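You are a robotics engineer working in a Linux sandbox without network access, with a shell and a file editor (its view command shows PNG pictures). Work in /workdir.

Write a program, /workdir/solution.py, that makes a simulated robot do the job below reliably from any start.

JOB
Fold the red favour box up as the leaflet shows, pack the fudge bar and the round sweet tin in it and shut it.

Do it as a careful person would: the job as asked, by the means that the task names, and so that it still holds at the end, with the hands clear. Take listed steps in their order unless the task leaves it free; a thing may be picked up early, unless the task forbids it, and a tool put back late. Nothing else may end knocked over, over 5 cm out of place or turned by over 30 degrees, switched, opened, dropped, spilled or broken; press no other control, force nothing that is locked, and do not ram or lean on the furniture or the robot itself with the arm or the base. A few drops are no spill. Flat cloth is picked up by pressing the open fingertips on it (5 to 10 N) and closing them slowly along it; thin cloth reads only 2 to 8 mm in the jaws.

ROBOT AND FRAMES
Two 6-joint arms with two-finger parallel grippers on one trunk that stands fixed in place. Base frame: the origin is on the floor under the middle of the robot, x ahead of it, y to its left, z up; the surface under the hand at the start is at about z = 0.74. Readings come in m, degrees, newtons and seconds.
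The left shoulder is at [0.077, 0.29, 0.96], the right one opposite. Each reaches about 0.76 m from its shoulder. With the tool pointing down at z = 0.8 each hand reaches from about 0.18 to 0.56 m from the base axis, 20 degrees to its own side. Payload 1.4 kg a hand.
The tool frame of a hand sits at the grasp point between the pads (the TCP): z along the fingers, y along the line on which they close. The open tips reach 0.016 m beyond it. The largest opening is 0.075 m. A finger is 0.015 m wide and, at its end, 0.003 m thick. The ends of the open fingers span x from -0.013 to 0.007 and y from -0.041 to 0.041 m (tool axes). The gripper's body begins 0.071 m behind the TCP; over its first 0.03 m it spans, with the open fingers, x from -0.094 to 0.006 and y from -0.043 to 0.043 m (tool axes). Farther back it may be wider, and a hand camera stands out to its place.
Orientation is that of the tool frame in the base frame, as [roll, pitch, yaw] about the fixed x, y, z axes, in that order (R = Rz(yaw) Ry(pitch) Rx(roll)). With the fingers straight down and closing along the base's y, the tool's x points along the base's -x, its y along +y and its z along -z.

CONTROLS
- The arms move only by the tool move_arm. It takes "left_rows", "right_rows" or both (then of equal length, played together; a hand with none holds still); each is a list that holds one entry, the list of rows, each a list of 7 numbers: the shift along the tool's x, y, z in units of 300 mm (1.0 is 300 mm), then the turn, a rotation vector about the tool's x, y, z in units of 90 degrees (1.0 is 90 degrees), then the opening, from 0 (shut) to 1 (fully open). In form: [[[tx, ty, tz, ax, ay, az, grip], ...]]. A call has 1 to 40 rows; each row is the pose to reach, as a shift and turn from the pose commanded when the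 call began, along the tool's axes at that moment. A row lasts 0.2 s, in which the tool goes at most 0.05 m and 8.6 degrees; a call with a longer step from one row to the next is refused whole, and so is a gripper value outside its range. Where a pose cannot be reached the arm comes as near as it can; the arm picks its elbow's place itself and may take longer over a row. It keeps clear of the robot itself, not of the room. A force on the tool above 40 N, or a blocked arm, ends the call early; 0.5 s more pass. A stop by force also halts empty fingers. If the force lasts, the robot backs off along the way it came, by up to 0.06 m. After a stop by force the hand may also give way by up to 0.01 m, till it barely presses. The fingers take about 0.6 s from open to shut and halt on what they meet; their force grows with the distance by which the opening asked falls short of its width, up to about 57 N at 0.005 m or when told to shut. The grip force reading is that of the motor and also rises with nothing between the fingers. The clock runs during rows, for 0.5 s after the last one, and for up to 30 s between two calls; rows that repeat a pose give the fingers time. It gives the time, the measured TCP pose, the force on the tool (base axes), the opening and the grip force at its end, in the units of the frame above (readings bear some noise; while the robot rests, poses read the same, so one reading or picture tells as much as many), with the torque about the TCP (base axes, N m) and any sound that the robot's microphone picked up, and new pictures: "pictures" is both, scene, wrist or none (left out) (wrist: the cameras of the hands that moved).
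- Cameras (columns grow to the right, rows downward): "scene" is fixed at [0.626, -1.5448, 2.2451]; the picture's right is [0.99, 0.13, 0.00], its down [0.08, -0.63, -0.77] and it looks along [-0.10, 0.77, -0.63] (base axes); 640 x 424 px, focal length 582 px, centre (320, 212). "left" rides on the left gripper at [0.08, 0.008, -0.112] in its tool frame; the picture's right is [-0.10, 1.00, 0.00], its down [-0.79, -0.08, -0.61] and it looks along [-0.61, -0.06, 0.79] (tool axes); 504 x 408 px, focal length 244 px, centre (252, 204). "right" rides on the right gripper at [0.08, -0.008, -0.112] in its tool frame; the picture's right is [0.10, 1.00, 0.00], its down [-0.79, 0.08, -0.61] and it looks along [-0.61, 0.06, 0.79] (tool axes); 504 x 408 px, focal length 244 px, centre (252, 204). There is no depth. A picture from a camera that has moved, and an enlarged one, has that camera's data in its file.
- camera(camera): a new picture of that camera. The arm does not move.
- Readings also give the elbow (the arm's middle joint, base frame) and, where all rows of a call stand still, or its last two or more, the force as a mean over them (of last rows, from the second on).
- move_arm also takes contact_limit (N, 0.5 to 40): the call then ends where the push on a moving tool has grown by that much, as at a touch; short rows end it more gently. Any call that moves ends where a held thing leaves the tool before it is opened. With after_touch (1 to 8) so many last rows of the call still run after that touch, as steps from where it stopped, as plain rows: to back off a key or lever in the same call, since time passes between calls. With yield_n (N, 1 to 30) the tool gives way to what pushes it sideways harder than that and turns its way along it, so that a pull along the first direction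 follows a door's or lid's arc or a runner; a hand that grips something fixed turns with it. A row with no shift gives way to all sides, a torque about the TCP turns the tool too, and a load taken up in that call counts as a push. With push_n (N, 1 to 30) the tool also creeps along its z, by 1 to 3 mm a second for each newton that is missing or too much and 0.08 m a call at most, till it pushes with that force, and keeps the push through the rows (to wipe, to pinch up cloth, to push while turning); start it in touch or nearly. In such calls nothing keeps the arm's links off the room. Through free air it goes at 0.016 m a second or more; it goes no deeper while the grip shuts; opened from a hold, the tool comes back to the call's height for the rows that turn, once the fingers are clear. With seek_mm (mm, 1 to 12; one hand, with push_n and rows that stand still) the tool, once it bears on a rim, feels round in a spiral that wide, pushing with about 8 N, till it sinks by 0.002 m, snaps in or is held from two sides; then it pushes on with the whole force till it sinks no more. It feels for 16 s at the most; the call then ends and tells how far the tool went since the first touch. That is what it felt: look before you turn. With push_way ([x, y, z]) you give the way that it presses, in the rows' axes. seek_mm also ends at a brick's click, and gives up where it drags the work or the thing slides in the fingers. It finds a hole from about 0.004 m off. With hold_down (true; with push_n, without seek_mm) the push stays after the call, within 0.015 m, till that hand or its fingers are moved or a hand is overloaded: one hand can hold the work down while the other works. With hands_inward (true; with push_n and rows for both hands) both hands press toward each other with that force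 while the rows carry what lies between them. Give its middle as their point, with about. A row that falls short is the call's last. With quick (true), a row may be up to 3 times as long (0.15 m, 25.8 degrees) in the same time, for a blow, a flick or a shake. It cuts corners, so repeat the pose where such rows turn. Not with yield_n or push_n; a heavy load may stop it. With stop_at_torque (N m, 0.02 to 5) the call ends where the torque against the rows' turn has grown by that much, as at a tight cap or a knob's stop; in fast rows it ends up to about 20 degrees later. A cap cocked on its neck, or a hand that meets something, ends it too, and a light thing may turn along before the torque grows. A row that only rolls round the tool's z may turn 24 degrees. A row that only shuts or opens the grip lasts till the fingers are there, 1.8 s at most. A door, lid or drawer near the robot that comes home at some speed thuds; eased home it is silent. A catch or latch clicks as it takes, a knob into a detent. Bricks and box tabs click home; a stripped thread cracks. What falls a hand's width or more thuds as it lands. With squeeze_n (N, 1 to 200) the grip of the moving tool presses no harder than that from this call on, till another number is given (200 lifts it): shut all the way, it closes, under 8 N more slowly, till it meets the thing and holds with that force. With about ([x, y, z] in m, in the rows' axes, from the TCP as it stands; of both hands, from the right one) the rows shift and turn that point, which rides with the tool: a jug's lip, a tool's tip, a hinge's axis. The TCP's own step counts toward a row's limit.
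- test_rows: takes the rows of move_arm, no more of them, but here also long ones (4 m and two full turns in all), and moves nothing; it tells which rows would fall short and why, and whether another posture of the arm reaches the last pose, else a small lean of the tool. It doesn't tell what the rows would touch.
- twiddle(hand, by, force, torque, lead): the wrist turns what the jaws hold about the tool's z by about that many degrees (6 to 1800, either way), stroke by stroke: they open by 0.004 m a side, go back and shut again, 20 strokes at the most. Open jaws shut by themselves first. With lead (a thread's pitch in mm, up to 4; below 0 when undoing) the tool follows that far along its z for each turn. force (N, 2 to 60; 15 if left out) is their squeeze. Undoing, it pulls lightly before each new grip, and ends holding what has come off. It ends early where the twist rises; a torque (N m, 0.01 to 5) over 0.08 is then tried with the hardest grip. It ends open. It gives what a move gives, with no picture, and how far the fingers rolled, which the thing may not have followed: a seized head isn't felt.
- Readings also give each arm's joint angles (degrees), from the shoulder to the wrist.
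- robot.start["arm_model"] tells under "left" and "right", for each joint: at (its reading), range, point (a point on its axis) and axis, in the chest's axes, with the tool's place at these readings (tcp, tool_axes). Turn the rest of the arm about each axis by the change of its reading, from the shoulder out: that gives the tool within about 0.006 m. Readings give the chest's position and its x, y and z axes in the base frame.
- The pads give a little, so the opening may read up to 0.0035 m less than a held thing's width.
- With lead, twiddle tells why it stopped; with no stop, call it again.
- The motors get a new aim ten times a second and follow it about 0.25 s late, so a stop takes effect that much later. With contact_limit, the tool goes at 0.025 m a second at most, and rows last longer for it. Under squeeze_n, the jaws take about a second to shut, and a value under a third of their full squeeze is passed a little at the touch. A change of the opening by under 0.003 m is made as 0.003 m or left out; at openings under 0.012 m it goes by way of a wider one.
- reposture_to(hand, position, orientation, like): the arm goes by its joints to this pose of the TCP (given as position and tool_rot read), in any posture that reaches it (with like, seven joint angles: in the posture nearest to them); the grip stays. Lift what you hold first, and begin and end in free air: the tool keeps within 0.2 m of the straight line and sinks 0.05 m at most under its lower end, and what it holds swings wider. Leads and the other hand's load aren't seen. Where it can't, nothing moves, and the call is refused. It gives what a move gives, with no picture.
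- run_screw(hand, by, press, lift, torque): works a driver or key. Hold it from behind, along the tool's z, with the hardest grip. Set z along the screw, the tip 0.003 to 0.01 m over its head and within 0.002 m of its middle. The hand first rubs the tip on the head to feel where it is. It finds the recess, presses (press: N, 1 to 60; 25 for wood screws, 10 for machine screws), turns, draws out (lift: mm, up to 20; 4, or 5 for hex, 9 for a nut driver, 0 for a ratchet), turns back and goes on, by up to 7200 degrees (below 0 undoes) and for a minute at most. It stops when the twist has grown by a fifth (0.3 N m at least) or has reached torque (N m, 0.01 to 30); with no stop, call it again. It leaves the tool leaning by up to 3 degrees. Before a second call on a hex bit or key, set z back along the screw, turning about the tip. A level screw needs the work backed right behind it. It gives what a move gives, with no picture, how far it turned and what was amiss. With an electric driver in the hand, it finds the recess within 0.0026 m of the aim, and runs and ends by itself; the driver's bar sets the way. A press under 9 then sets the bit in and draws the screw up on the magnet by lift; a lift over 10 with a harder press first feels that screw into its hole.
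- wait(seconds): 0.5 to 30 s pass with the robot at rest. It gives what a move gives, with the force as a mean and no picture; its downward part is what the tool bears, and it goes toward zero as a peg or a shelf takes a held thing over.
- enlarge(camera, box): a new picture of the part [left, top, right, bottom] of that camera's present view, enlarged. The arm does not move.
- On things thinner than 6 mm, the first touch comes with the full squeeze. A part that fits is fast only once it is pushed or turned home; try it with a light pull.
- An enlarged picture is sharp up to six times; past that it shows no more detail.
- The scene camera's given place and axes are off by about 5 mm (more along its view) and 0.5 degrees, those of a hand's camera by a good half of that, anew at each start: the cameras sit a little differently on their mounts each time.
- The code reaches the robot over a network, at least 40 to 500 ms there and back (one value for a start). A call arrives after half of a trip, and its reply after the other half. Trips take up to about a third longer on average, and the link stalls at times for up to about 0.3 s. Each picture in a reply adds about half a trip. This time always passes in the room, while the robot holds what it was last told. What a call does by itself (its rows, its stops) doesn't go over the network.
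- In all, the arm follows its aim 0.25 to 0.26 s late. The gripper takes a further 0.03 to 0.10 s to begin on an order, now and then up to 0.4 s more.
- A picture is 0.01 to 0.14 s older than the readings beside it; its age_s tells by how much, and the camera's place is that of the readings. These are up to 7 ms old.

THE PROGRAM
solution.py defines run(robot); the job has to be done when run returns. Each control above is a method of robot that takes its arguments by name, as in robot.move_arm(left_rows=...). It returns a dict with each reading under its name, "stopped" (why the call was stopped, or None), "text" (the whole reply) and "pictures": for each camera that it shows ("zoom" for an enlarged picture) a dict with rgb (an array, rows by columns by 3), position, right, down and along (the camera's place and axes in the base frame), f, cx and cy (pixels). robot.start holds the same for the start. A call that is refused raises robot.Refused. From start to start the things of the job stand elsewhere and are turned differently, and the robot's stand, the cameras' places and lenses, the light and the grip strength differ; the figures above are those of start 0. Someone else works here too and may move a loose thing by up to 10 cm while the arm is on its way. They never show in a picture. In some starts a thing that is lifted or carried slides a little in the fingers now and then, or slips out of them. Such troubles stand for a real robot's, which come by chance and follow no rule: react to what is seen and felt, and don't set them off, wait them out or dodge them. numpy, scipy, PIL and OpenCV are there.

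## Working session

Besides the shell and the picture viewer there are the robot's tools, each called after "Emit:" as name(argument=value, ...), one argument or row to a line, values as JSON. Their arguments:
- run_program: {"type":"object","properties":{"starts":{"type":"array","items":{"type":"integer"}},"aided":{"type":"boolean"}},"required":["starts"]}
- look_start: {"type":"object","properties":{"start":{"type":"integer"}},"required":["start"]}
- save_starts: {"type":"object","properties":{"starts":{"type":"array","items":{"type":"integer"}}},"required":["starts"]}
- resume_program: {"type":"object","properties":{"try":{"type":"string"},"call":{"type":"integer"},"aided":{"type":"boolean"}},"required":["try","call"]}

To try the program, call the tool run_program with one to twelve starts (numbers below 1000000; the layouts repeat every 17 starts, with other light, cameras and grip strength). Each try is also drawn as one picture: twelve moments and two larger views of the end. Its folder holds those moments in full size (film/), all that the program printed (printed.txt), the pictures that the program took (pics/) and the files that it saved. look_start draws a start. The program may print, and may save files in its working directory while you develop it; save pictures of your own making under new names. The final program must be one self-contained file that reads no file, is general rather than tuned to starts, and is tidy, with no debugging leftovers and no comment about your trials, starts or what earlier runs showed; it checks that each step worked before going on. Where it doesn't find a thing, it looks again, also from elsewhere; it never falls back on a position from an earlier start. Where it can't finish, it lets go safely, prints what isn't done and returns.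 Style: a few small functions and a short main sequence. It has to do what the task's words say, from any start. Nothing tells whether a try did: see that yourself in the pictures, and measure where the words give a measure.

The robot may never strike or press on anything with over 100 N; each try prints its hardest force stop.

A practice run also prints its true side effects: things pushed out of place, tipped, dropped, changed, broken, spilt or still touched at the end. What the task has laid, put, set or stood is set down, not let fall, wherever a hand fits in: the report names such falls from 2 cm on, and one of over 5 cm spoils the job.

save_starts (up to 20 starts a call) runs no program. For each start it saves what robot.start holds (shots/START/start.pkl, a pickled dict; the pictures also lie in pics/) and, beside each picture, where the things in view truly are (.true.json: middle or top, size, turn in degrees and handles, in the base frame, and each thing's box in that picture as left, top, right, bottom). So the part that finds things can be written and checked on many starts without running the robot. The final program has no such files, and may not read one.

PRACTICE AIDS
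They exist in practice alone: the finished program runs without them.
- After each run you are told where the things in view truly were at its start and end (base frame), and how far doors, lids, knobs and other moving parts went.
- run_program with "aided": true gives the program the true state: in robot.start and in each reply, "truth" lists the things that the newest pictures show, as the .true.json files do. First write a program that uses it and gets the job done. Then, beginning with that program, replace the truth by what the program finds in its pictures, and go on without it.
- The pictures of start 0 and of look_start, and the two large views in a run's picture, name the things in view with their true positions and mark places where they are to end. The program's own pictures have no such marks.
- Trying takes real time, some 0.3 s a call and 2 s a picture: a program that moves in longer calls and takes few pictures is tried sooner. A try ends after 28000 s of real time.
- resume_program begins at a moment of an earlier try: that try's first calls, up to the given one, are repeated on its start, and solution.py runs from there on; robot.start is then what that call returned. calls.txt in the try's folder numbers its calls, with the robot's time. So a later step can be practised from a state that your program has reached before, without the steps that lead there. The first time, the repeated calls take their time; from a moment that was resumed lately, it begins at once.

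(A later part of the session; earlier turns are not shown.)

```bash
cd /workdir/dev; cat sim.py util.py; cat /workdir/runs/020_start15/log.txt | cut -c1-200; cat /workdir/runs/020_start15/calls.txt | cut -c1-150
```

```text
"""Local MuJoCo stand-in for the robot API (dev only)."""
import mujoco,pickle,json,sys,copy
from scipy.spatial import ConvexHull
from PIL import Image
exec(open('/workdir/dev/src/a_geom.py').read())
import util
KP=np.array([400,400,400,22,15,15.]);KD=np.array([25,25,18,1.2,.7,.3]);DEAD=np.array([.05,.25,.2,.5,.55,.5])
def S(v): return ' '.join(f'{x:.6g}' for x in np.ravel(v))
def quat(T): return S(np.roll(Rotation.from_matrix(T[:3,:3]).as_quat(),1))
def prism(o,t=CARD/2): return np.r_[o+t*Z,o-t*Z]
def boxv(c,h): return np.array([np.add(c,np.multiply(h,(a,b,d))) for a in(-1,1) for b in(-1,1) for d in(-1,1)])
def cyl(a,b,r,n=10):
    a,b=np.array(a,float),np.array(b,float);u=unit(np.cross(b-a,[.3,.5,.8]));v=unit(np.cross(b-a,u))
    return np.array([p+r*(u*cos(t)+v*sin(t)) for p in(a,b) for t in np.arange(n)*360/n])
SECT=[(16,-5,4.7,0,2.2),(13,-7.5,6.1,0,2.5),(-15,-30,6.5,.5,7.5),(-43,-62,7,1.5,19),(-52,-94,7,2,20),(-71,-94,7,2,20)]
def fing(i,j,sd): return np.array([(x,sd*y,z) for z,x0,x1,y0,y1 in SECT[i:j+1] for x in(x0,x1) for y in(y0,y1)])/1000
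RED=(200,55,45);DARK=(60,58,56)
class Refused(Exception): pass
class Sim:
    Refused=Refused
    def __init__(s,n,box=None,K=3.7,yld=29,mu=1.0,mucard=.5,rho=.45,seed=None,err=1):
        rng=s.rng=np.random.default_rng(n if seed is None else seed);st=util.start(n%17);tr=util.truth(n%17);s.yld=np.radians(yld)
        b=tr['red favour box'];box=box or (*b['centre'][:2],b['yaw'])
        s.vis=[];A=[];s.sc=st['pictures']['scene']
        def mesh(body,v,col,name=None,cls='hand',draw=True):
            k=len(A);A.append(f'<mesh name="m{k}" vertex="{S(v)}"/>')
            if draw: s.vis.append((body,v,col))
            return f'<geom name="{name or body}#{k}" type="mesh" mesh="m{k}" class="{cls}"/>'
        def bx(body,c,h,col,cls,name=None,draw=True):
            A.append('')
            if draw: s.vis.append((body,boxv(c,h),col))
            return f'<geom name="{name or body}#{len(A)-1}" type="box" pos="{S(c)}" size="{S(h)}" class="{cls}"/>'
        def cap(body,a,b,r,col,name):
            A.append('');s.vis.append((body,cyl(a,b,r),col));return f'<geom name="{name}#{len(A)-1}" type="capsule" fromto="{S([a,b])}" size="{r}" class="hand"/>'
        def panel(nm):
            p=PANELS[nm];o=p.outline;g=''
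            if nm=='floor':
                s.vis.append((nm,prism(o),RED));g=bx(nm,(0,0,0),(.099,.0665,.0014),RED,'card',draw=False)
                for sd in(1,-1):
                    g+=bx(nm,(sd*.106,0,0),(.0022,.0665,.0014),RED,'card',draw=False)
                    for y,h in((0,.02),(.058,.0085),(-.058,.0085)): g+=bx(nm,(sd*.1014,y,0),(.0024,h,.0014),RED,'card',draw=False)
                head=f'<body name="floor" pos="{box[0]} {box[1]} {TABLE+CARD/2}" quat="{quat(pose(turn=box[2]*Z))}"><freejoint name="floor"/>'
            else:
                if len(o)==4:
                    s.vis.append((nm,prism(o),RED));h=np.ptp(o,axis=0)/2+CARD/2*Z
                    if 'inner' in nm:h[1]=.0615
                    g=bx(nm,(o.max(0)+o.min(0))/2,h,RED,'card',draw=False)
                else: g=mesh(nm,prism(o),RED,cls='card')
                if 'inner' in nm:
                    for y in(.0348,-.0348): g+=bx(nm,(np.sign(o[0,0])*.245,y,0),(.0015,.0135,.0012),(220,200,190),'card')
                l=apply(inv(p.hinge),o);k=K*np.ptp(l[abs(l[:,1])<1e-4,0])
                head=f'<body name="{nm}"><joint name="{nm}" pos="{S(p.hinge[:3,3])}" axis="{S(p.hinge[:3,0])}" stiffness="{k}" damping="{k*.03}" frictionloss="{k*.015}" armature="2e-5" range="-100 175"/>'
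            return head+g+''.join(panel(c) for c in PANELS if PANELS[c].parent==nm)+'</body>'
        s.off={};s.shift={};s.mount={};s.tmount={};arms='';act=''
        for h in FOOT:
            s.off[h]=np.r_[rng.normal(0,.15,3),rng.normal(0,1.8,3)]*err;s.shift[h]=np.r_[np.radians(s.off[h][3])*.24,0,0]+rng.normal(0,.002,3)*err
            T=pose(st[h+'_position'],Rotation.from_euler('xyz',st[h+'_tool_rot'],degrees=True).as_rotvec(degrees=True));p=st['pictures'][h]
            s.mount[h]=inv(T)@pose(p['position'],Rotation.from_matrix(np.stack([p['right'],p['down'],p['along']],1)).as_rotvec(degrees=True))
            s.tmount[h]=s.mount[h]@pose(rng.normal(0,.0025,3)*err,rng.normal(0,.2,3)*err)
            a='';H=h[0].upper()
            for i,(sh,ax) in enumerate(LINKS):
                nm=f'{h}{i}';a+=f'<body name="{nm}" gravcomp="1" pos="{S(FOOT[h]+s.shift[h] if i==0 else sh)}"><inertial pos="{S(CENTRES[i])}" mass="{max(.2,MASSES[i])}" diaginertia=".002 .002 .002"/><joint name="{nm}" axis="{S(ax)}" damping="{KD[i]}" armature=".01" frictionloss="{np.radians(DEAD[i])*KP[i]*rng.uniform(.8,1.25)}" solimpfriction=".999 .9999 .001" solreffriction=".004 1"/>'
                act+=f'<position name="{nm}" joint="{nm}" kp="{KP[i]}"/>'
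                if i==1:a+=cap(nm,(0,0,.05),(0,0,.264),.035,(225,225,225),H+'upper')
                if i==2:a+=cap(nm,(-.06,0,.04),(-.06,0,.245),.032,(225,225,225),H+'fore')
                if i==3:a+=cap(nm,(-.045,0,.01),(-.06,0,.074),.03,DARK,H+'wrist')
                if i==4:a+=cap(nm,(0,0,-.01),(0,0,.06),.03,DARK,H+'motor')
            a+=f'<body name="{h}" gravcomp="1" pos="{S(-WRIST)}">'+bx(h,(-.044,0,-.086),(.05,.043,.015),DARK,'hand',H+'rails')+bx(h,(.04,0,-.116),(.045,.012,.005),DARK,'hand',H+'bracket',False)
            a+=mesh(h,apply(s.mount[h],boxv((0,0,-.012),(.021,.021,.012)))*(1,1,1)-s.mount[h][1,3]*Y,DARK,H+'camera')
            for sd in(1,-1):
                nm=f'{h}f{sd}';a+=f'<body name="{nm}" gravcomp="1"><inertial pos="0 0 -.05" mass=".07" diaginertia="1e-4 1e-4 1e-4"/><joint name="{nm}" type="slide" axis="0 {sd} 0" range="0 .0375" damping="40" armature="1"/>'+''.join(mesh(nm,fing(i,j,sd),DARK,H+f'f{sd:+d}'[:2]+t) for i,j,t in((0,2,''),(2,3,'mid'),(3,5,'top')))+'</body>'
            arms+=a+'</body>'*7;act+=f'<position name="{h}g" joint="{h}f1" kp="45600" forcerange="-114 114"/>'
        f,t=tr['fudge bar'],tr['round sweet tin'];mid=(np.array(f['centre'])+t['centre'])/2;d=np.subtract(f['centre'],t['centre'])
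        items=f'<body name="board" pos="{S(mid[:2])} .7445" euler="0 0 {np.degrees(np.arctan2(d[1],d[0]))}"><freejoint/>'+bx('board',(0,0,0),(.11,.07,.0045),(225,190,130),'item')+'</body>'
        items+=f'<body name="fudge" pos="{S(f["centre"][:2])} .7585" euler="0 0 {f["yaw"]}"><freejoint name="fudge"/>'+bx('fudge',(0,0,0),(.045,.022,.0095),(205,220,235),'item')+'</body>'
        items+=f'<body name="tin" pos="{S(t["centre"][:2])} .759"><freejoint name="tin"/>'+mesh('tin',cyl((0,0,-.01),(0,0,.01),.027,20),(30,30,70),cls='item')+'</body>'
        blank=panel('floor');xml=f'''<mujoco><option timestep=".002" integrator="implicitfast" cone="elliptic" impratio="50" tolerance="1e-7"/>
<default><geom solref=".005 1" solimp=".98 .999 .0005"/><default class="card"><geom density="{rho/CARD}" friction="{mucard}"/></default><default class="item"><geom density="800" friction=".5"/></default><default class="hand"><geom density="1" friction="{mu}" contype="2" conaffinity="1"/></default></default>
<asset>{''.join(A)}</asset><worldbody><geom name="table#" type="plane" pos="0 0 {TABLE}" size="2 2 1" friction=".5"/>{bx('world',(-.03,0,.88),(.16,.47,.04),(30,30,30),'item','beam')}{blank}{arms}{items}</worldbody>
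<equality><joint joint1="leftf1" joint2="leftf-1" solref=".004 1" solimp=".99 .999 .001"/><joint joint1="rightf1" joint2="rightf-1" solref=".004 1" solimp=".99 .999 .001"/></equality><actuator>{act}</actuator></mujoco>'''
        m=s.m=mujoco.MjModel.from_xml_string(xml);d=s.d=mujoco.MjData(m)
        s.ci=np.array([m.joint(c).qposadr[0] for c in CREASES]);s.qi={h:np.array([m.joint(f'{h}{i}').qposadr[0] for i in range(6)]) for h in FOOT};s.ai={h:m.actuator(h+'0').id for h in FOOT}
        s.cmd={};s.q={};s.g={h:JAWS for h in FOOT};s.gnow=dict(s.g);s.touch={};s.hook=None
        for h in FOOT:
            s.cmd[h]=pose(st[h+'_position'],Rotation.from_euler('xyz',st[h+'_tool_rot'],degrees=True).as_rotvec(degrees=True));s.q[h]=joints_for(h,s.cmd[h])
            d.qpos[s.qi[h]]=d.ctrl[s.ai[h]:s.ai[h]+6]=np.radians(s.q[h]+s.off[h])
            for sd in(1,-1): d.joint(f'{h}f{sd}').qpos=JAWS/2
        s.faces=[]
        for body,v,col in s.vis:
            Hh=ConvexHull(v);E=np.unique(Hh.equations.round(5),axis=0)
            for e in E:
                P=v[abs(v@e[:3]+e[3])<3e-5]
                if len(P)<3: continue
                u=unit(P[0]-P.mean(0));P=P[np.argsort(np.arctan2((P-P.mean(0))@np.cross(e[:3],u),(P-P.mean(0))@u))];c=col
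                if col==RED and abs(e[2])<.5:
                    mid=P.mean(0)*(1,1,0)+e[:3]*.001
                    if not any(((mid-o.outline)*np.cross(np.roll(o.outline,-1,0)-o.outline,Z)).sum(1).max()<0 for o in PANELS.values()): c=(105,75,55)
                if body=='tin' and e[2]>.5:c=(235,235,235)
                s.faces.append((m.body(body).id,P,e[:3],np.array(c)))
        s.step(.1);s.start=s.reply();s.start['pictures']={c:s.picture(c) for c in('scene','left','right')}
    def step(s,dt,to={}):
        m,d=s.m,s.d;n=max(1,round(dt/.01));q0={h:s.q[h].copy() for h in FOOT}
        for k in range(n):
            for h in FOOT:
                if h in to: s.q[h]=q0[h]+(to[h]-q0[h])*(k+1)/n
                a=s.ai[h];d.ctrl[a:a+6]+=(np.radians(s.q[h]+s.off[h])-d.ctrl[a:a+6])*.09
                s.gnow[h]+=np.clip(s.g[h]-s.gnow[h],-.00125,.00125);d.ctrl[a+6]=s.gnow[h]/2-(.003 if s.gnow[h]==0 else 0)
            mujoco.mj_step(m,d,5)
            m.qpos_spring[s.ci]=np.clip(m.qpos_spring[s.ci],d.qpos[s.ci]-s.yld,d.qpos[s.ci]+s.yld)
            if k%10==9:
                for key,f in s.contacts().items(): s.touch[key]=max(s.touch.get(key,0),norm(f))
        if s.hook: s.hook(s)
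    def contacts(s):
        m,d=s.m,s.d;o={};f=np.zeros(6)
        for i in np.nonzero((m.geom_contype[d.contact.geom]==2).any(1))[0]:
            c=d.contact[i];mujoco.mj_contactForce(m,d,i,f);a,b=[m.geom(g).name.split('#')[0] for g in c.geom];sg=1
            if m.geom_contype[c.geom[0]]!=2:a,b,sg=b,a,-1
            o[a,b]=o.get((a,b),0)+sg*f[:3]@c.frame.reshape(3,3)
        return o
    def body(s,n):
        b=s.d.body(n);T=pose(b.xpos);T[:3,:3]=b.xmat.reshape(3,3);return T
    def links(s,h): return link_poses(h,np.degrees(s.d.qpos[s.qi[h]])-s.off[h])
    def wrench(s,h):
        L=s.links(h);ax=np.array([T[:3,:3]@a for T,(_,a) in zip(L,LINKS)])
        return np.linalg.lstsq(np.c_[np.cross(ax,L[6,:3,3]-L[:6,:3,3]),ax],s.d.qfrc_constraint[s.qi[h]-1],rcond=.03)[0]
    def reply(s,stopped=None,text=''):
        r=dict(stopped=stopped,text=text,clock=s.d.time)
        for h in FOOT:
            T=s.links(h)[-1];w=s.wrench(h)
            r.update({h+'_position':T[:3,3].round(4).tolist(),h+'_tool_rot':Rotation.from_matrix(T[:3,:3]).as_euler('xyz',degrees=True).round(1).tolist(),h+'_ft_force':w[:3].tolist(),h+'_torque':w[3:].tolist(),
                      h+'_gripper_width':round(2*float(s.d.joint(h+'f1').qpos[0]),4),h+'_grip_force':round(abs(s.d.actuator_force[s.ai[h]+6])/2,1)})
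        r['truth']=[dict(name='red favour box '+c,now=float(np.degrees(s.d.qpos[i]))) for c,i in zip(CREASES,s.ci)]
        for b,n in(('floor','red favour box'),('fudge','fudge bar'),('tin','round sweet tin')):
            B=s.body(b);r['truth'].append(dict(name=n,centre=B[:3,3].tolist(),yaw=np.degrees(np.arctan2(B[1,0],B[0,0])),tilt=round(np.degrees(np.arccos(min(1,B[2,2]))))))
        return r
    def move_arm(s,left_rows=None,right_rows=None,squeeze_n=None,pictures=None):
        R={h:np.array(r[0]) for h,r in(('left',left_rows),('right',right_rows)) if r};C=dict(s.cmd);stopped=None;text=''
        for h,r in R.items():
            P=[np.eye(4)]+[pose(x[:3]*.3,x[3:6]*90) for x in r]
            if len(r)>40 or any(norm((a-b)[:3,3])>.05 or norm(turn_of(inv(a)@b))>8.6 for a,b in zip(P,P[1:])): raise Refused('step')
            if squeeze_n: s.m.actuator_forcerange[s.ai[h]+6,0]=-2*min(57,squeeze_n)
        s.step(.1)
        for k in range(len(r)):
            to={}
            for h,r in R.items():
                T=C[h]@pose(r[k,:3]*.3,r[k,3:6]*90);to[h]=np.clip(joints_for(h,T),LOWEST-1,HIGHEST+1);s.cmd[h]=link_poses(h,to[h])[-1];s.g[h]=r[k,6]*JAWS
                if abs(s.cmd[h]-T).max()>.003: text='approached as far as the arm can'
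            s.step(.2,to)
            for h in R:
                if norm(s.wrench(h)[:3])>40: stopped=f'force {s.wrench(h)[:3].round()}';s.cmd[h]=s.links(h)[-1];s.q[h]=joints_for(h,s.cmd[h])
            if stopped or text: break
        s.step(.5);return s.reply(stopped,text)
    def reposture_to(s,hand,position,orientation):
        s.cmd[hand]=pose(position,Rotation.from_euler('xyz',orientation,degrees=True).as_rotvec(degrees=True));q=joints_for(hand,s.cmd[hand])
        s.step(.1+abs(q-s.q[hand]).max()/60,{hand:q});s.step(.4);return s.reply()
    def wait(s,seconds): s.step(seconds);return s.reply()
    def camera(s,camera): s.step(.1);return dict(s.reply(),pictures={camera:s.picture(camera)})
    def enlarge(s,camera,box): return dict(s.reply(),pictures={'zoom':s.picture(camera,box)})
    def picture(s,c,box=None):
        if c=='scene':
            p=s.sc;C=pose(p['position']);C[:3,:3]=np.stack([p['right'],p['down'],p['along']],1);Ct=C;f,W,H=p['f'],640,424
        else: C=s.links(c)[-1]@s.mount[c];Ct=s.body(c)@s.tmount[c];f,W,H=243.6,504,408
        cx,cy=W/2,H/2
        if box: k=W/(box[2]-box[0]);f*=k;cx=(cx-box[0])*k;cy=(cy-box[1])*k;H=round((box[3]-box[1])*k)
        return dict(rgb=s.render(Ct,f,cx,cy,W,H),position=C[:3,3],right=C[:3,0],down=C[:3,1],along=C[:3,2],f=f,cx=cx,cy=cy)
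    def render(s,C,f,cx,cy,W,H,ss=2):
        f,cx,cy,W,H=f*ss,cx*ss,cy*ss,W*ss,H*ss;I=inv(C);u=((np.arange(W)+.5-cx)/f).astype(np.float32);v=((np.arange(H)+.5-cy)/f).astype(np.float32)
        im=np.empty((H,W,3),np.uint8);im[:]=(170,182,184);zb=np.zeros((H,W),np.float32);TT={};sun=I[:3,:3]@unit(np.array([-.3,-.4,1]))
        for b,P,n,col in s.faces:
            if b not in TT: TT[b]=I@s.body(b)
            T=TT[b];n=T[:3,:3]@n;P=P@T[:3,:3].T+T[:3,3];dd=n@P[0]
            if dd>-1e-6 or P[:,2].max()<.02: continue
            if P[:,2].min()<.02:
                Q=[]
                for a,c in zip(P,np.roll(P,-1,0)):
                    if a[2]>=.02:Q.append(a)
                    if (a[2]<.02)!=(c[2]<.02):Q.append(a+(c-a)*(.02-a[2])/(c[2]-a[2]))
                P=np.array(Q)
            U=P[:,:2]/P[:,2:]*f+(cx-.5,cy-.5);lo=np.maximum(U.min(0),0).astype(int);hi=np.minimum(U.max(0)+2,(W,H)).astype(int)
            if (hi<=lo).any(): continue
            M=np.zeros((hi-lo)[::-1],np.uint8);cv2.fillConvexPoly(M,((U-lo)*16).round().astype(np.int32),1,shift=4)
            n32=(n/dd).astype(np.float32);w=np.minimum(n32[0]*u[None,lo[0]:hi[0]]+n32[1]*v[lo[1]:hi[1],None]+n32[2],np.float32(1/P[:,2].min()));z=zb[lo[1]:hi[1],lo[0]:hi[0]];M=(M>0)&(w>z);z[M]=w[M]
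            im[lo[1]:hi[1],lo[0]:hi[0]][M]=col*(.7+.3*(n@sun))
        return cv2.resize(im,(W//ss,H//ss),interpolation=cv2.INTER_AREA)
    def view(s,eye,at,f=700,W=400,H=300):
        z=unit(np.subtract(at,eye));x=unit(np.cross(z,Z));C=pose(eye);C[:3,:3]=np.stack([x,np.cross(z,x),z],1);return s.render(C,f,W/2,H/2,W,H)
    def set_angles(s,a):
        for k,v in a.items():
            for c,i in zip(CREASES,s.ci):
                if k in c: s.d.qpos[i]=s.m.qpos_spring[i]=np.radians(v)
        s.step(.3)
import numpy as np, cv2, pickle, json, glob, os
from PIL import Image
def start(s): return pickle.load(open(f'/workdir/shots/{s}/start.pkl','rb'))
def truth(s):
    o={}
    for c in ['scene','left','right']:
        for x in json.load(open(f'/workdir/shots/{s}/pics/000_{c}.true.json'))['things']: o[x['name']]=x
    return o
def loadpic(p):
    d=json.load(open(p.replace('.png','.json')))
    d={k:(np.array(v) if isinstance(v,list) else v) for k,v in d.items()}
    d['rgb']=np.array(Image.open(p).convert('RGB')); return d
def proj(p,X):
    d=np.asarray(X,float)-p['position']; z=d@p['along']
    return np.stack([p['cx']+p['f']*(d@p['right'])/z,p['cy']+p['f']*(d@p['down'])/z],-1)
def montage(ims,cols,path,scale=1):
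    ims=[Image.open(i) if isinstance(i,str) else (Image.fromarray(i) if isinstance(i,np.ndarray) else i) for i in ims]
    w=max(i.width for i in ims);h=max(i.height for i in ims)
    W=Image.new('RGB',(w*cols,h*((len(ims)+cols-1)//cols)))
    for k,i in enumerate(ims): W.paste(i,(w*(k%cols),h*(k//cols)))
    if scale!=1: W=W.resize((int(W.width*scale),int(W.height*scale)),Image.LANCZOS)
    W.save(path)
5 see r 230 256 [340.7 244.5] -36.9 true [346 249 -0 -38 0]
7 see r 225 285 [341.9 244.6] -38.0 true [346 249 -0 -38 0]
9 see r 162 168 [344.2 243.8] -38.7 true [346 249 -0 -38 0]
12 see l 150 165 [347.3 243.5] -38.7 true [346 249 -0 -38 0]
14 see l 220 236 [346.2 242.5] -38.4 true [346 249 -0 -38 0]
16 see l 160 180 [345.1 242.8] -38.3 true [346 249 -0 -38 0]
MARK cal 16 t=35 [346 249 -0 -38 0]
18 see l 109 178 [345.1 242.9] -38.3 true [346 249 -0 -38 0]
e 656, in st_drag
    a.travel(B@pose(.05*Z)@T);see(a);a.move([B@T]);a.move([B@T],force=-10*Z);show(a,'press')
                                                                             ~~~~^^^^^^^^^^^
  File "solution.py", line 596, in show
    if hasattr(rig.robot,'touch'): t=' '.join(f"{a}/{abbr(b) if b!='table' else 'T'}={f:.0f}" for (a,b),f in rig.robot.touch.items() if f>.3);rig.robot.touch.clear()
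                                                                                                             ^^^^^^^^^^^^^^^^^^^^^
AttributeError: 'function' object has no attribute 'items'

1 0.8 s reposture_to
2 1.5 s reposture_to
3 3.1 s move_arm
4 8.0 s move_arm
5 8.1 s camera
6 12.3 s move_arm
7 12.3 s camera
8 19.4 s move_arm
9 19.4 s camera
10 24.1 s move_arm
11 26.5 s move_arm
12 26.5 s camera
13 29.9 s move_arm
14 30.0 s camera
15 35.2 s move_arm
16 35.3 s camera
17 38.1 s move_arm
18 38.1 s camera
19 40.0 s move_arm
20 40.8 s move_arm
```

View /workdir/start0/pics/000_scene.png

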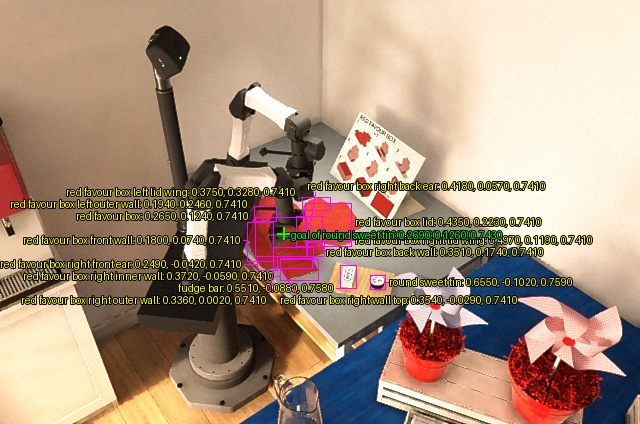

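```bash
cd /workdir/dev; sed -i "s/hasattr(rig.robot,'touch')/LOCAL(rig)/g; s/hasattr(rig.robot,'view')/LOCAL(rig)/g" harness.py; sed -i "s/^def abbr(n)/def LOCAL(rig): return type(rig.robot).__name__=='Sim'\ndef abbr(n)/" harness.py; python3 go.py real 15 drag,pinch from=cal
```

```text
resume try 020_start15 call 16
```

Emit:
resume_program(
  try="020_start15",
  call=16,
  aided=true,
)

```text
start 15: the program ran to its end; ended at 67 s after 26 calls; force stops 0; side effects: none; picture: runs/021_start15/film.png
truly, at the start (base frame, m): red favour box middle [0.346, 0.249, 0.741], turned -38.0 degrees; fudge bar middle [0.623, -0.015, 0.758], turned -164.0 degrees; red favour box inside top [0.348, 0.252, 0.743], turned -38.0 degrees; round sweet tin middle [0.645, -0.118, 0.759], turned -168.0 degrees; water jug middle [0.531, -0.629, 0.865], turned 135.0 degrees; red favour box left outer wall middle [0.235, 0.335, 0.741], turned to 0.0 degrees (shut 90.0, open 0.0); red favour box front wall middle [0.286, 0.171, 0.741], turned to 0.0 degrees (shut 90.0, open 0.0); red favour box left front ear middle [0.18, 0.254, 0.741], turned to -0.0 degrees (shut 90.0, open 0.0); red favour box left wall top middle [0.206, 0.357, 0.741], turned to 0.0 degrees (shut 90.0, open 0.0); red favour box back wall middle [0.407, 0.327, 0.741], turned to -0.0 degrees (shut 90.0, open 0.0); red favour box left back ear middle [0.299, 0.409, 0.741], turned to 0.0 degrees (shut 90.0, open 0.0); red favour box left inner wall middle [0.178, 0.379, 0.741], turned to 0.0 degrees (shut 90.0, open 0.0); red favour box right outer wall middle [0.457, 0.163, 0.741], turned to 0.0 degrees (shut 90.0, open 0.0); red favour box right front ear middle [0.393, 0.089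, 0.741], turned to -0.0 degrees (shut 90.0, open 0.0); red favour box right back ear middle [0.513, 0.244, 0.741], turned to 0.0 degrees (shut 90.0, open 0.0); red favour box lid middle [0.466, 0.404, 0.741], turned to 0.0 degrees (shut 90.0, open 0.0)
truly, at the end (base frame, m): red favour box middle [0.359, 0.196, 0.742], turned -35.0 degrees; fudge bar middle [0.624, -0.015, 0.758], turned -164.0 degrees; red favour box inside top [0.362, 0.199, 0.743], turned -35.0 degrees; round sweet tin middle [0.645, -0.118, 0.759], turned -168.0 degrees; red favour box front wall middle [0.304, 0.116, 0.75], turned to 14.9 degrees (shut 90.0, open 0.0); red favour box right front ear middle [0.415, 0.04, 0.75], turned to 0.1 degrees (shut 90.0, open 0.0); red favour box right outer wall middle [0.475, 0.116, 0.742], turned to 0.1 degrees (shut 90.0, open 0.0); red favour box right wall top middle [0.505, 0.095, 0.742], turned to 0.1 degrees (shut 90.0, open 0.0); red favour box left outer wall middle [0.244, 0.277, 0.742], turned to 0.0 degrees (shut 90.0, open 0.0); red favour box back wall middle [0.416, 0.278, 0.742], turned to -0.1 degrees (shut 90.0, open 0.0); red favour box right inner wall middle [0.533, 0.075, 0.742], turned to 0.0 degrees (shut 90.0, open 0.0); red favour box right back ear middle [0.526, 0.199, 0.742], turned to 0.1 degrees (shut 90.0, open 0.0); red favour box left back ear middle [0.305, 0.353, 0.742], turned to 0.0 degrees (shut 90.0, open 0.0); red favour box left inner wall middle [0.185, 0.318, 0.742], turned to 0.0 degrees (shut 90.0, open 0.0); red favour box lid middle [0.472, 0.357, 0.742], turned to 0.1 degrees (shut 90.0, open 0.0); red favour box right lid wing middle [0.572, 0.289, 0.742], turned to 0.0 degrees (shut 90.0, open 0.0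)
truly, parts that move: red favour box left outer wall turns from 90 (shut) to 0 (open) degrees: 0 at the start, 0 to 0.1 on the way, 0 at the end; red favour box front wall turns from 90 (shut) to 0 (open) degrees: 0 at the start, 0 to 47.1 on the way, 14.9 at the end; red favour box left front ear turns from 90 (shut) to 0 (open) degrees: -0 at the start, -0 to -0 on the way, 0 at the end; red favour box left wall top turns from 90 (shut) to 0 (open) degrees: 0 at the start, 0 to 0 on the way, -0 at the end; red favour box back wall turns from 90 (shut) to 0 (open) degrees: -0 at the start, -0.1 to -0 on the way, -0.1 at the end; red favour box left back ear turns from 90 (shut) to 0 (open) degrees: 0 at the start, 0 to 0 on the way, 0 at the end; red favour box left inner wall turns from 90 (shut) to 0 (open) degrees: 0 at the start, 0 to 0 on the way, 0 at the end; red favour box right outer wall turns from 90 (shut) to 0 (open) degrees: 0 at the start, 0 to 0.1 on the way, 0.1 at the end
```

```bash
cd /workdir/dev; ./last.sh 3
```

```text
/workdir/runs/021_start15
18 see l 106 178 [345.3 243. ] -38.3 true [346 249 -0 -38 0]
20 press l tip -1 48 0 err -1 -2 -2 F -3 -1 8 w74.9/0 [346 249 -0 -38 0] 
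21 dragged l tip 52 5 0 err 3 -1 -1 F -4 0 3 w75.0/0 [358 211 -0 -36 0] 
23 see l 134 178 [356. 204.] -36.3 true [358 211 -0 -36 0]
25 see l 104 179 [356.5 205. ] -36.4 true [358 211 -0 -36 0]
27 press l tip -2 48 -1 err -2 0 -2 F -1 0 11 w74.9/0 [358 211 -0 -36 0] 
28 dragged l tip 14 25 0 err -4 -2 -1 F -2 3 5 w75.0/0 [361 198 -0 -35 0] 
30 see l 139 181 [358.4 191.3] -35.4 true [360 197 -0 -35 0]
MARK drag 30 t=51 [360 197 -0 -35 0]
32 see l 124 155 [358.9 191.2] -35.3 true [360 197 -0 -35 0]
34 hover l tip 31 -61 8 err 1 1 -1 F 0 -1 1 w75.0/0 [360 197 -0 -35 0] 
35 press l tip 27 -63 1 err -2 -1 -1 F 1 2 17 w75.0/0 [360 197 1 -35 0] 
36 squeeze l tip 27 -61 0 err -2 -2 -1 F -3 -1 18 w67.7/13 [359 196 1 -35 0] 
37 rolled l tip 26 -60 -4 err -3 -2 -2 F 1 -5 15 w60.9/15 [359 196 -0 -35 0] fw:47 
41 off l tip 31 -98 81 err 1 -1 -1 F 0 0 -2 w74.6/0 [359 196 1 -35 0] fw:15 
42 see l 129 159 [358.  191.2] -35.4 fw:15 true [359 196 1 -35 0] fw:15
MARK pinch 42 t=67 [359 196 1 -35 0] fw:15
```

```bash
cd /workdir/dev; cat >> exp.py <<'EOF'
def st_fric(rig):
    a,b=rig.left,rig.right;t=rig.tracker;off=t.state[:2]-tbox()[:2,3]
    def sync(): t.state[:2]=tbox()[:2,3]+off;t.state[5]=turn_of(tbox())[2]
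    T=down(a,apply(rig.box,(0,0,CARD/2)))
    a.travel(pose(.04*Z)@T,jaws=0);a.move([T,T],force=[0*Z,-24*Z]);show(a,'press')
    for k in(1,2,3):
        a.move([pose((0,-.02*k,0))@T],force=-24*Z-7*Y,pace=.006);show(a,k)
    a.move([a.tool,pose(.05*Z)@a.tool]);sync()
    P=apply(rig.box,(.135,-.095,CARD/2));Q=apply(rig.box,(-.0,.2,CARD/2))
    Tb=down(b,P,tilt=(15,0));b.travel(pose(.04*Z)@Tb,jaws=0);b.move([Tb,Tb],force=[0*Z,-14*Z]);show(b,'pivot')
    T=down(a,Q);a.travel(pose(.04*Z)@T,jaws=0);a.move([T,T],force=[0*Z,-24*Z]);show(a,'press')
    for k in(1,2,3):
        q=P+apply(pose(turn=6*k*Z),Q-P);a.move([down(a,q)],force=-24*Z+7*unit(np.cross(Z,q-P)),pace=.006);show(a,k)
    show(b)
    for c in rig.arms: c.move([c.tool,pose(.05*Z)@c.tool])
    sync()
EOF
python3 go.py local 15 cal,fric | tail -14; python3 go.py real 15 fric from=cal
```

```text
Traceback (most recent call last):
  File "/tmp/loc15/prog.py", line 693, in st_fric
    a.move([pose((0,-.02*k,0))@T],force=-24*Z-7*Y,pace=.006);show(a,k)
    ~~~~~~^^^^^^^^^^^^^^^^^^^^^^^^^^^^^^^^^^^^^^^^^^^^^^^^^^
  File "/tmp/loc15/prog.py", line 447, in move
    self.follow(rows, **options)
    ~~~~~~~~~~~^^^^^^^^^^^^^^^^^
  File "/tmp/loc15/prog.py", line 472, in follow
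    raise Failed(f"the {self.hand} hand was stopped on its way")
Failed: the left hand was stopped on its way

20  l tip 12 -10 0 err 0 0 0 F 1 -1 0 w-1.8/48 [346 235 -0 -37 0] Lf+/f=16 Lf-/f=19
20  r tip 277 -419 259 err 0 -1 0 F 6 8 5 w75.0/0 [346 235 -0 -37 0] 
 real 8s
resume try 020_start15 call 16
```

Emit:
resume_program(
  try="020_start15",
  call=16,
  aided=true,
)

```text
start 15: the program ran to its end; ended at 49 s after 8 calls; force stops 0; side effects: none; picture: runs/022_start15/film.png
truly, at the start (base frame, m): red favour box middle [0.346, 0.249, 0.741], turned -38.0 degrees; fudge bar middle [0.623, -0.015, 0.758], turned -164.0 degrees; red favour box inside top [0.348, 0.252, 0.743], turned -38.0 degrees; round sweet tin middle [0.645, -0.118, 0.759], turned -168.0 degrees; water jug middle [0.531, -0.629, 0.865], turned 135.0 degrees; red favour box left outer wall middle [0.235, 0.335, 0.741], turned to 0.0 degrees (shut 90.0, open 0.0); red favour box front wall middle [0.286, 0.171, 0.741], turned to 0.0 degrees (shut 90.0, open 0.0); red favour box left front ear middle [0.18, 0.254, 0.741], turned to -0.0 degrees (shut 90.0, open 0.0); red favour box left wall top middle [0.206, 0.357, 0.741], turned to 0.0 degrees (shut 90.0, open 0.0); red favour box back wall middle [0.407, 0.327, 0.741], turned to -0.0 degrees (shut 90.0, open 0.0); red favour box left back ear middle [0.299, 0.409, 0.741], turned to 0.0 degrees (shut 90.0, open 0.0); red favour box left inner wall middle [0.178, 0.379, 0.741], turned to 0.0 degrees (shut 90.0, open 0.0); red favour box right outer wall middle [0.457, 0.163, 0.741], turned to 0.0 degrees (shut 90.0, open 0.0); red favour box right front ear middle [0.393, 0.089, 0.741], turned to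 -0.0 degrees (shut 90.0, open 0.0); red favour box right back ear middle [0.513, 0.244, 0.741], turned to 0.0 degrees (shut 90.0, open 0.0); red favour box lid middle [0.466, 0.404, 0.741], turned to 0.0 degrees (shut 90.0, open 0.0)
truly, at the end (base frame, m): red favour box middle [0.35, 0.208, 0.741], turned -37.0 degrees; fudge bar middle [0.623, -0.015, 0.758], turned -164.0 degrees; red favour box inside top [0.352, 0.211, 0.743], turned -37.0 degrees; round sweet tin middle [0.645, -0.118, 0.759], turned -168.0 degrees; red favour box right front ear middle [0.399, 0.049, 0.742], turned to 0.0 degrees (shut 90.0, open 0.0); red favour box front wall middle [0.29, 0.129, 0.742], turned to 0.1 degrees (shut 90.0, open 0.0); red favour box right outer wall middle [0.462, 0.123, 0.742], turned to 0.0 degrees (shut 90.0, open 0.0); red favour box right wall top middle [0.491, 0.102, 0.742], turned to -0.0 degrees (shut 90.0, open 0.0); red favour box back wall middle [0.409, 0.287, 0.742], turned to 0.0 degrees (shut 90.0, open 0.0); red favour box right inner wall middle [0.519, 0.08, 0.742], turned to -0.0 degrees (shut 90.0, open 0.0); red favour box left outer wall middle [0.237, 0.292, 0.742], turned to 0.0 degrees (shut 90.0, open 0.0); red favour box left front ear middle [0.183, 0.21, 0.742], turned to 0.0 degrees (shut 90.0, open 0.0); red favour box right back ear middle [0.516, 0.205, 0.742], turned to 0.0 degrees (shut 90.0, open 0.0); red favour box left back ear middle [0.3, 0.367, 0.742], turned to 0.0 degrees (shut 90.0, open 0.0); red favour box lid middle [0.468, 0.365, 0.742], turned to -0.0 degrees (shut 90.0, open 0.0); red favour box right lid wing middle [0.566, 0.293, 0.742], turned to 0.1 degrees (shut 90.0, open 0.0)
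truly, parts that move: red favour box left outer wall turns from 90 (shut) to 0 (open) degrees: 0 at the start, 0 to 0.2 on the way, 0 at the end; red favour box front wall turns from 90 (shut) to 0 (open) degrees: 0 at the start, 0 to 0.1 on the way, 0.1 at the end; red favour box left front ear turns from 90 (shut) to 0 (open) degrees: -0 at the start, -0 to -0 on the way, 0 at the end; red favour box left wall top turns from 90 (shut) to 0 (open) degrees: 0 at the start, 0 to 0 on the way, 0 at the end; red favour box back wall turns from 90 (shut) to 0 (open) degrees: -0 at the start, -0 to -0 on the way, 0 at the end; red favour box left back ear turns from 90 (shut) to 0 (open) degrees: 0 at the start, 0 to 0 on the way, 0 at the end; red favour box left inner wall turns from 90 (shut) to 0 (open) degrees: 0 at the start, 0 to 0 on the way, -0 at the end; red favour box right outer wall turns from 90 (shut) to 0 (open) degrees: 0 at the start, 0 to 0.1 on the way, 0 at the end
```

```bash
cd /workdir/dev; ./last.sh 3
```

```text
/workdir/runs/022_start15
18 press l tip -5 -3 -2 err -5 -3 -3 F -1 0 17 w0.0/38 [346 249 -0 -38 0] 
19 1 l tip 6 -15 -1 err -7 1 -3 F -5 6 18 w0.0/38 [347 239 -0 -38 0] 
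20 2 l tip 21 -30 -1 err -4 1 -3 F -6 4 14 w0.0/38 [349 223 -0 -37 0] 
21 3 l tip 34 -45 -1 err -3 2 -3 F -5 4 14 w0.0/39 [350 208 -0 -37 0] 
  NOTE 23 right hand out of reach, approached as far as the arm can: row 15 (row 15: the arm would meet the other arm; short by 0.011 m and 1.0 degrees)
Traceback (most recent call last):
  File "solution.py", line 696, in st_fric
    Tb=down(b,P,tilt=(15,0));b.travel(pose(.04*Z)@Tb,jaws=0);b.move([Tb,Tb],force=[0*Z,-14*Z]);show(b,'pivot')
                             ~~~~~~~~^^^^^^^^^^^^^^^^^^^^^^^
  File "solution.py", line 516, in travel
    self.follow([(joints, self.preload, jaws) for joints in way])
    ~~~~~~~~~~~^^^^^^^^^^^^^^^^^^^^^^^^^^^^^^^^^^^^^^^^^^^^^^^^^^
  File "solution.py", line 472, in follow
    raise Failed(f"the {self.hand} hand was stopped on its way")
<run_path>.Failed: the right hand was stopped on its way

23  l tip 4 -14 49 err -1 2 1 F 1 0 -3 w0.0/38 [350 208 -0 -37 0] 
23  r tip 136 -101 48 err 0 0 0 F 0 -3 0 w0.0/39 [350 208 -0 -37 0] 
```

```bash
cd /workdir/dev
cat lay.py; ls ../pics | head -50
```

```text
from util import *
ims=[]
for s in range(17):
    p=start(s)['pictures']['scene']
    xs=np.arange(1.05,-0.15,-0.004); ys=np.arange(0.85,-0.7,-0.004)
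    X,Y=np.meshgrid(xs,ys,indexing='ij')
    uv=proj(p,np.stack([X,Y,0*X+0.74],-1)).astype(np.float32)
    im=cv2.remap(p['rgb'],uv[...,0],uv[...,1],cv2.INTER_LINEAR)
    px=lambda x,y:(int((0.85-y)/0.004),int((1.05-x)/0.004))
    for q in [(0,0),(0.06,0.3),(0.06,-0.3)]: cv2.circle(im,px(*q),4,(0,255,0),-1)
    for x in [0.2,0.3,0.4,0.5,0.6]: cv2.circle(im,px(x,0),2,(255,255,0),-1)
    cv2.putText(im,str(s),(5,20),0,0.7,(0,255,255),2)
    ims.append(im)
montage(ims,5,'/workdir/pics/lay.png')
acc={}
for s in range(17):
    t=truth(s); b=t['red favour box']; c=np.array(b['centre'][:2])
    l=[k for k in t if k.endswith('outer wall') or k.endswith('lid') or k.endswith('inner wall') or k.endswith('flap')]
    an=[]
    for k in l:
        d=np.array(t[k]['centre'][:2])-c
        a=np.arctan2(d[1],d[0])-(0 if 'right' in k else np.pi if 'left' in k else np.pi/2)
        an.append(np.exp(1j*a)*(d@d))
    a=np.angle(sum(an)); R=np.array([[np.cos(a),-np.sin(a)],[np.sin(a),np.cos(a)]])
    for k,x in t.items():
        if 'moves' in x: acc.setdefault(k,[]).append(np.r_[(np.array(x['centre'][:2])-c)@R,(np.array(x['pivot'][:2])-c)@R,(np.array(x.get('handles',[c])[0][:2])-c)@R]*1000)
for k,v in sorted(acc.items()): print(k,len(v),np.mean(v,0).round(1))
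blank.png
lay.png
m0.png
m1.png
z.png
```

View /workdir/pics/lay.png

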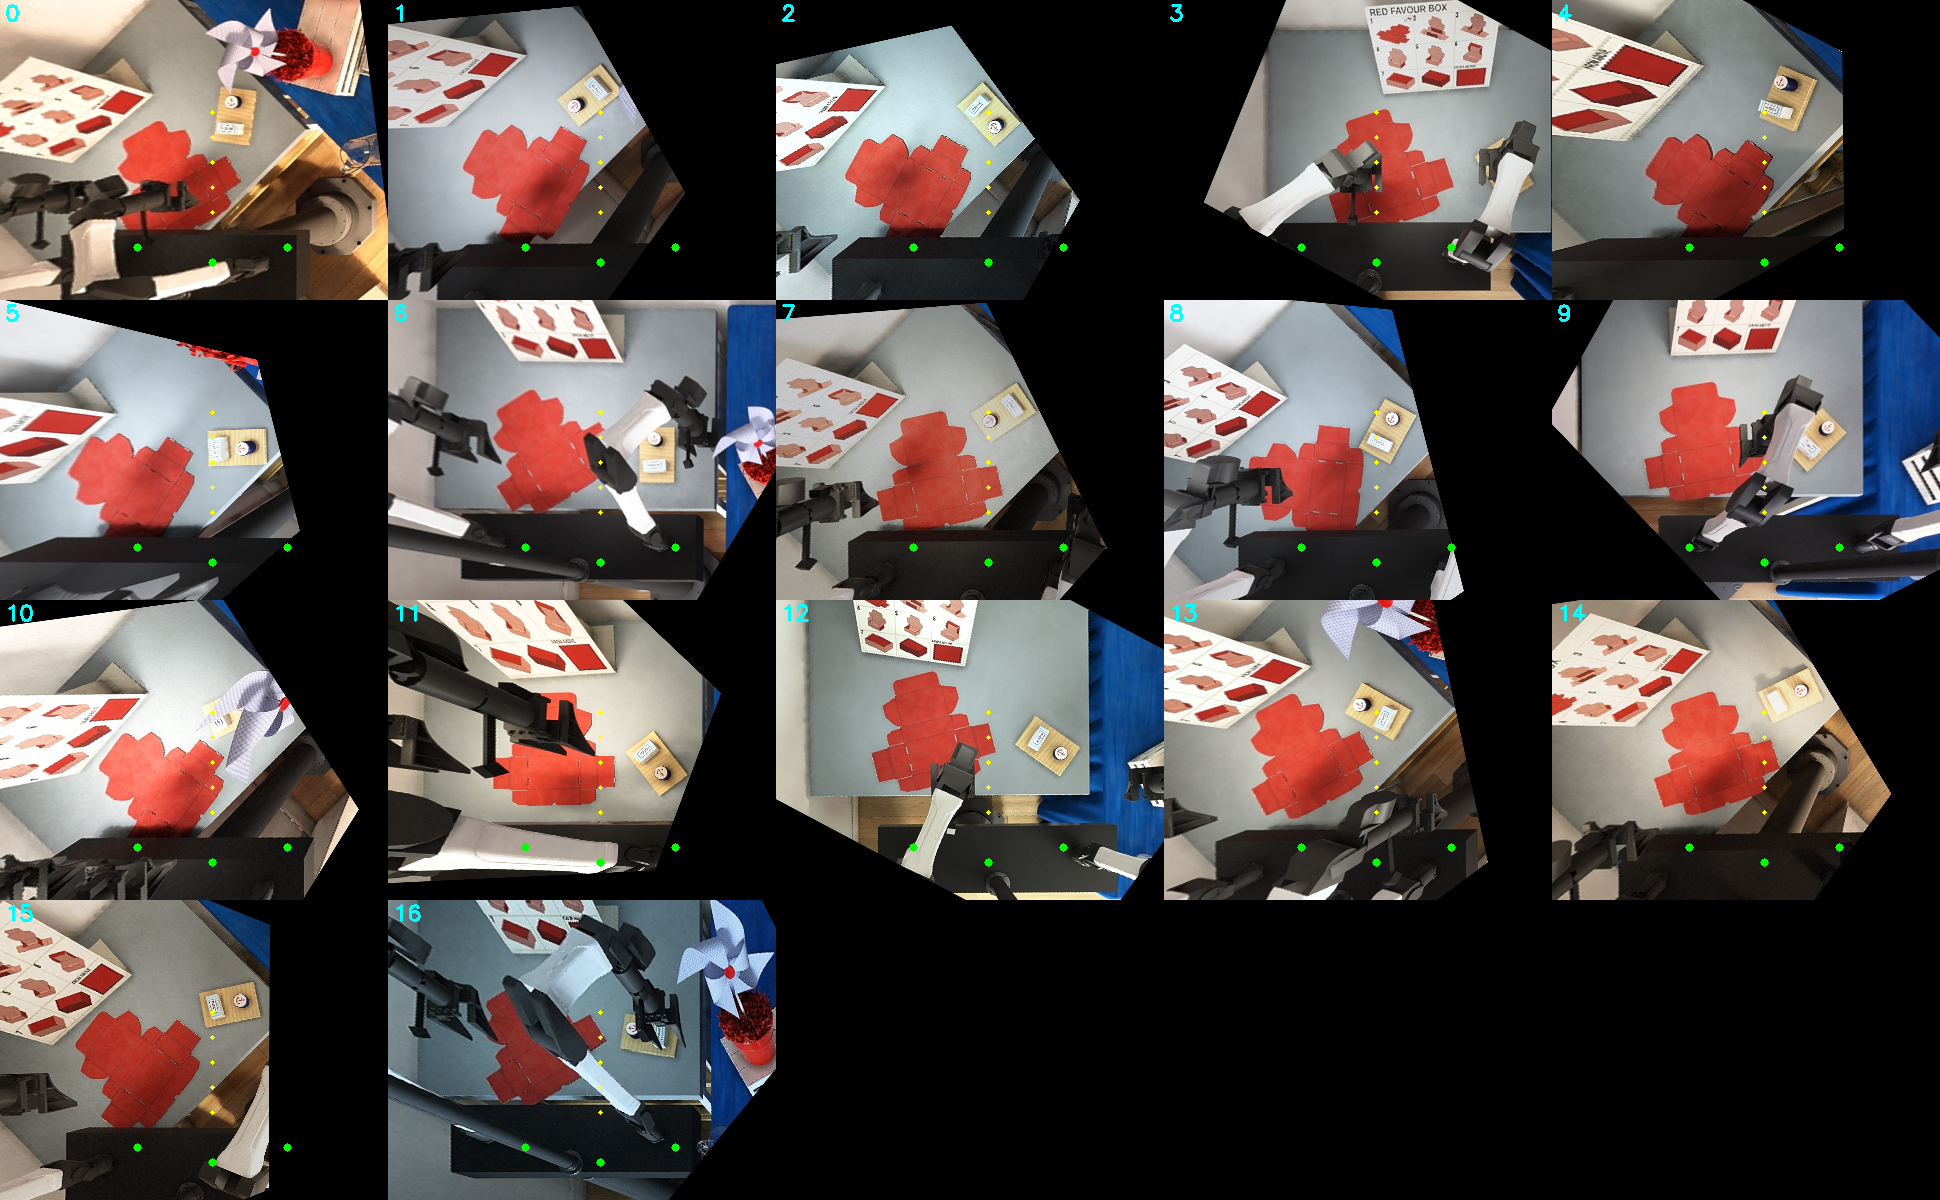

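```bash
cd /workdir/dev; sed -i 's/impratio="50" tolerance="1e-7"/impratio="10" noslip_iterations="4" tolerance="1e-7"/' sim.py
cat > base.py <<'EOF'
import os;os.environ['OPENBLAS_NUM_THREADS']='1'
import glob,util,pickle,sys
for _f in sorted(glob.glob('/workdir/dev/src/*.py')): exec(compile(open(_f).read(),_f,'exec'))
np.set_printoptions(precision=1,suppress=True,linewidth=200)
LAY=[(*b['centre'][:2],b['yaw']) for s in range(17) for b in [util.truth(s)['red favour box']]]
def boxpose(x,y,yaw): return pose((x,y,TABLE+CARD/2),yaw*Z)
def margin(hand,T,w=0):
    q=joints_for(hand,T);b=hull(hand,q,w)
    return min((q-LOWEST).min(),(HIGHEST-q).min()),(norm(b-b.clip(*BEAM),axis=1)-BALL_RADIUS).min()
EOF
cat > f1.py <<'EOF'
from base import *
for s,l in enumerate(LAY):
  o=''
  for dx in (0,.04):
    H=boxpose(l[0]+dx,*l[1:])@PANELS['front wall'].hinge
    for hand in FOOT:
      best=(-999,)
      for cs in(1,-1):
       for x in(-.08,-.05,.05,.08):
        for lean in(-10,0,10,20,30):
            m=np.array([margin(hand,H@pose((x,-.004,0),r*X)@hand_at((0,0,0),(-cs*sin(lean),0,-cos(lean)),cs*X,(0,cs*.035,TIP)),.07) for r in(0,22,45)]).min(0)
            best=max(best,(round(min(m[0],m[1]*500)),round(m[0]),round(m[1]*1000),cs,x,lean))
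      o+=f' {hand[0]} {str(best[1:]):28}'
  print(s,np.round(l,2).tolist(),o)
EOF
python3 f1.py
```

```text
0 [0.26, 0.12, -60.0]  l (16, 11, 1, -0.08, -10)      r (0, 3, -1, -0.08, 30)        l (22, 39, 1, -0.08, 0)        r (-13, 26, -1, -0.08, 30)    
1 [0.32, 0.22, -29.0]  l (37, 88, 1, -0.08, 0)        r (-31, -15, -1, 0.08, 20)     l (41, 93, 1, -0.08, 10)       r (-32, -10, 1, -0.08, 10)    
2 [0.27, 0.25, -28.0]  l (29, 63, 1, -0.08, -10)      r (-29, -16, -1, 0.08, 30)     l (36, 81, 1, -0.08, 0)        r (-31, -15, -1, 0.08, 20)    
3 [0.28, -0.06, -72.0]  l (13, 4, 1, -0.08, 10)        r (17, 19, 1, -0.08, -10)      l (31, 38, 1, -0.08, 20)       r (11, 49, 1, -0.05, -10)     
4 [0.26, 0.15, -34.0]  l (33, 46, 1, -0.08, -10)      r (-27, -21, -1, 0.08, 30)     l (42, 65, 1, -0.08, 0)        r (-29, -15, -1, 0.08, 30)    
5 [0.26, 0.25, -32.0]  l (29, 48, 1, -0.08, -10)      r (-27, -20, -1, 0.08, 30)     l (35, 67, 1, -0.08, 0)        r (-28, -15, -1, 0.08, 30)    
6 [0.39, 0.19, -58.0]  l (35, 92, 1, -0.08, 30)       r (-18, -12, -1, 0.08, 30)     l (35, 90, 1, -0.05, 30)       r (-21, -11, -1, 0.08, 30)    
7 [0.28, 0.2, -78.0]  l (14, 3, 1, -0.08, -10)       r (22, -11, -1, -0.08, 30)     l (22, 34, 1, -0.08, 10)       r (8, 27, -1, -0.08, 30)      
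8 [0.31, 0.19, -7.0]  l (44, 99, 1, -0.08, 10)       r (-21, -13, 1, -0.08, 30)     l (47, 104, 1, -0.08, 20)      r (-19, -13, 1, -0.08, 30)    
9 [0.4, 0.23, -80.0]  l (19, 86, 1, -0.08, 30)       r (-6, -3, -1, -0.05, 30)      l (10, 75, 1, -0.08, 30)       r (-6, -8, -1, 0.05, 30)      
10 [0.26, 0.15, -37.0]  l (30, 44, 1, -0.08, -10)      r (-26, -20, -1, 0.08, 30)     l (39, 64, 1, -0.08, 0)        r (-28, -15, -1, 0.08, 30)    
11 [0.37, 0.2, -89.0]  l (21, 64, 1, -0.08, 30)       r (20, 36, -1, -0.08, 30)      l (12, 78, 1, -0.08, 30)       r (-6, 5, -1, -0.08, 30)      
12 [0.44, 0.23, -76.0]  l (11, 77, 1, -0.05, 30)       r (-6, -7, -1, 0.05, 30)       l (-1, 64, 1, -0.05, 30)       r (-7, -7, -1, 0.08, 30)      
13 [0.35, 0.26, -62.0]  l (30, 67, 1, -0.08, 20)       r (-10, -11, -1, 0.08, 30)     l (33, 92, 1, -0.08, 30)       r (-13, -12, -1, 0.08, 30)    
14 [0.36, 0.19, -72.0]  l (30, 66, 1, -0.08, 30)       r (-6, -10, -1, 0.05, 30)      l (31, 86, 1, -0.08, 30)       r (-7, -10, -1, 0.08, 30)     
15 [0.35, 0.25, -38.0]  l (38, 86, 1, -0.08, 10)       r (-27, -14, -1, 0.08, 30)     l (39, 94, 1, -0.08, 20)       r (-29, -14, -1, 0.08, 30)    
16 [0.42, 0.21, -58.0]  l (36, 93, 1, -0.05, 30)       r (-19, -12, -1, 0.08, 30)     l (32, 83, 1, -0.05, 30)       r (-21, -11, -1, 0.08, 30)    
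```

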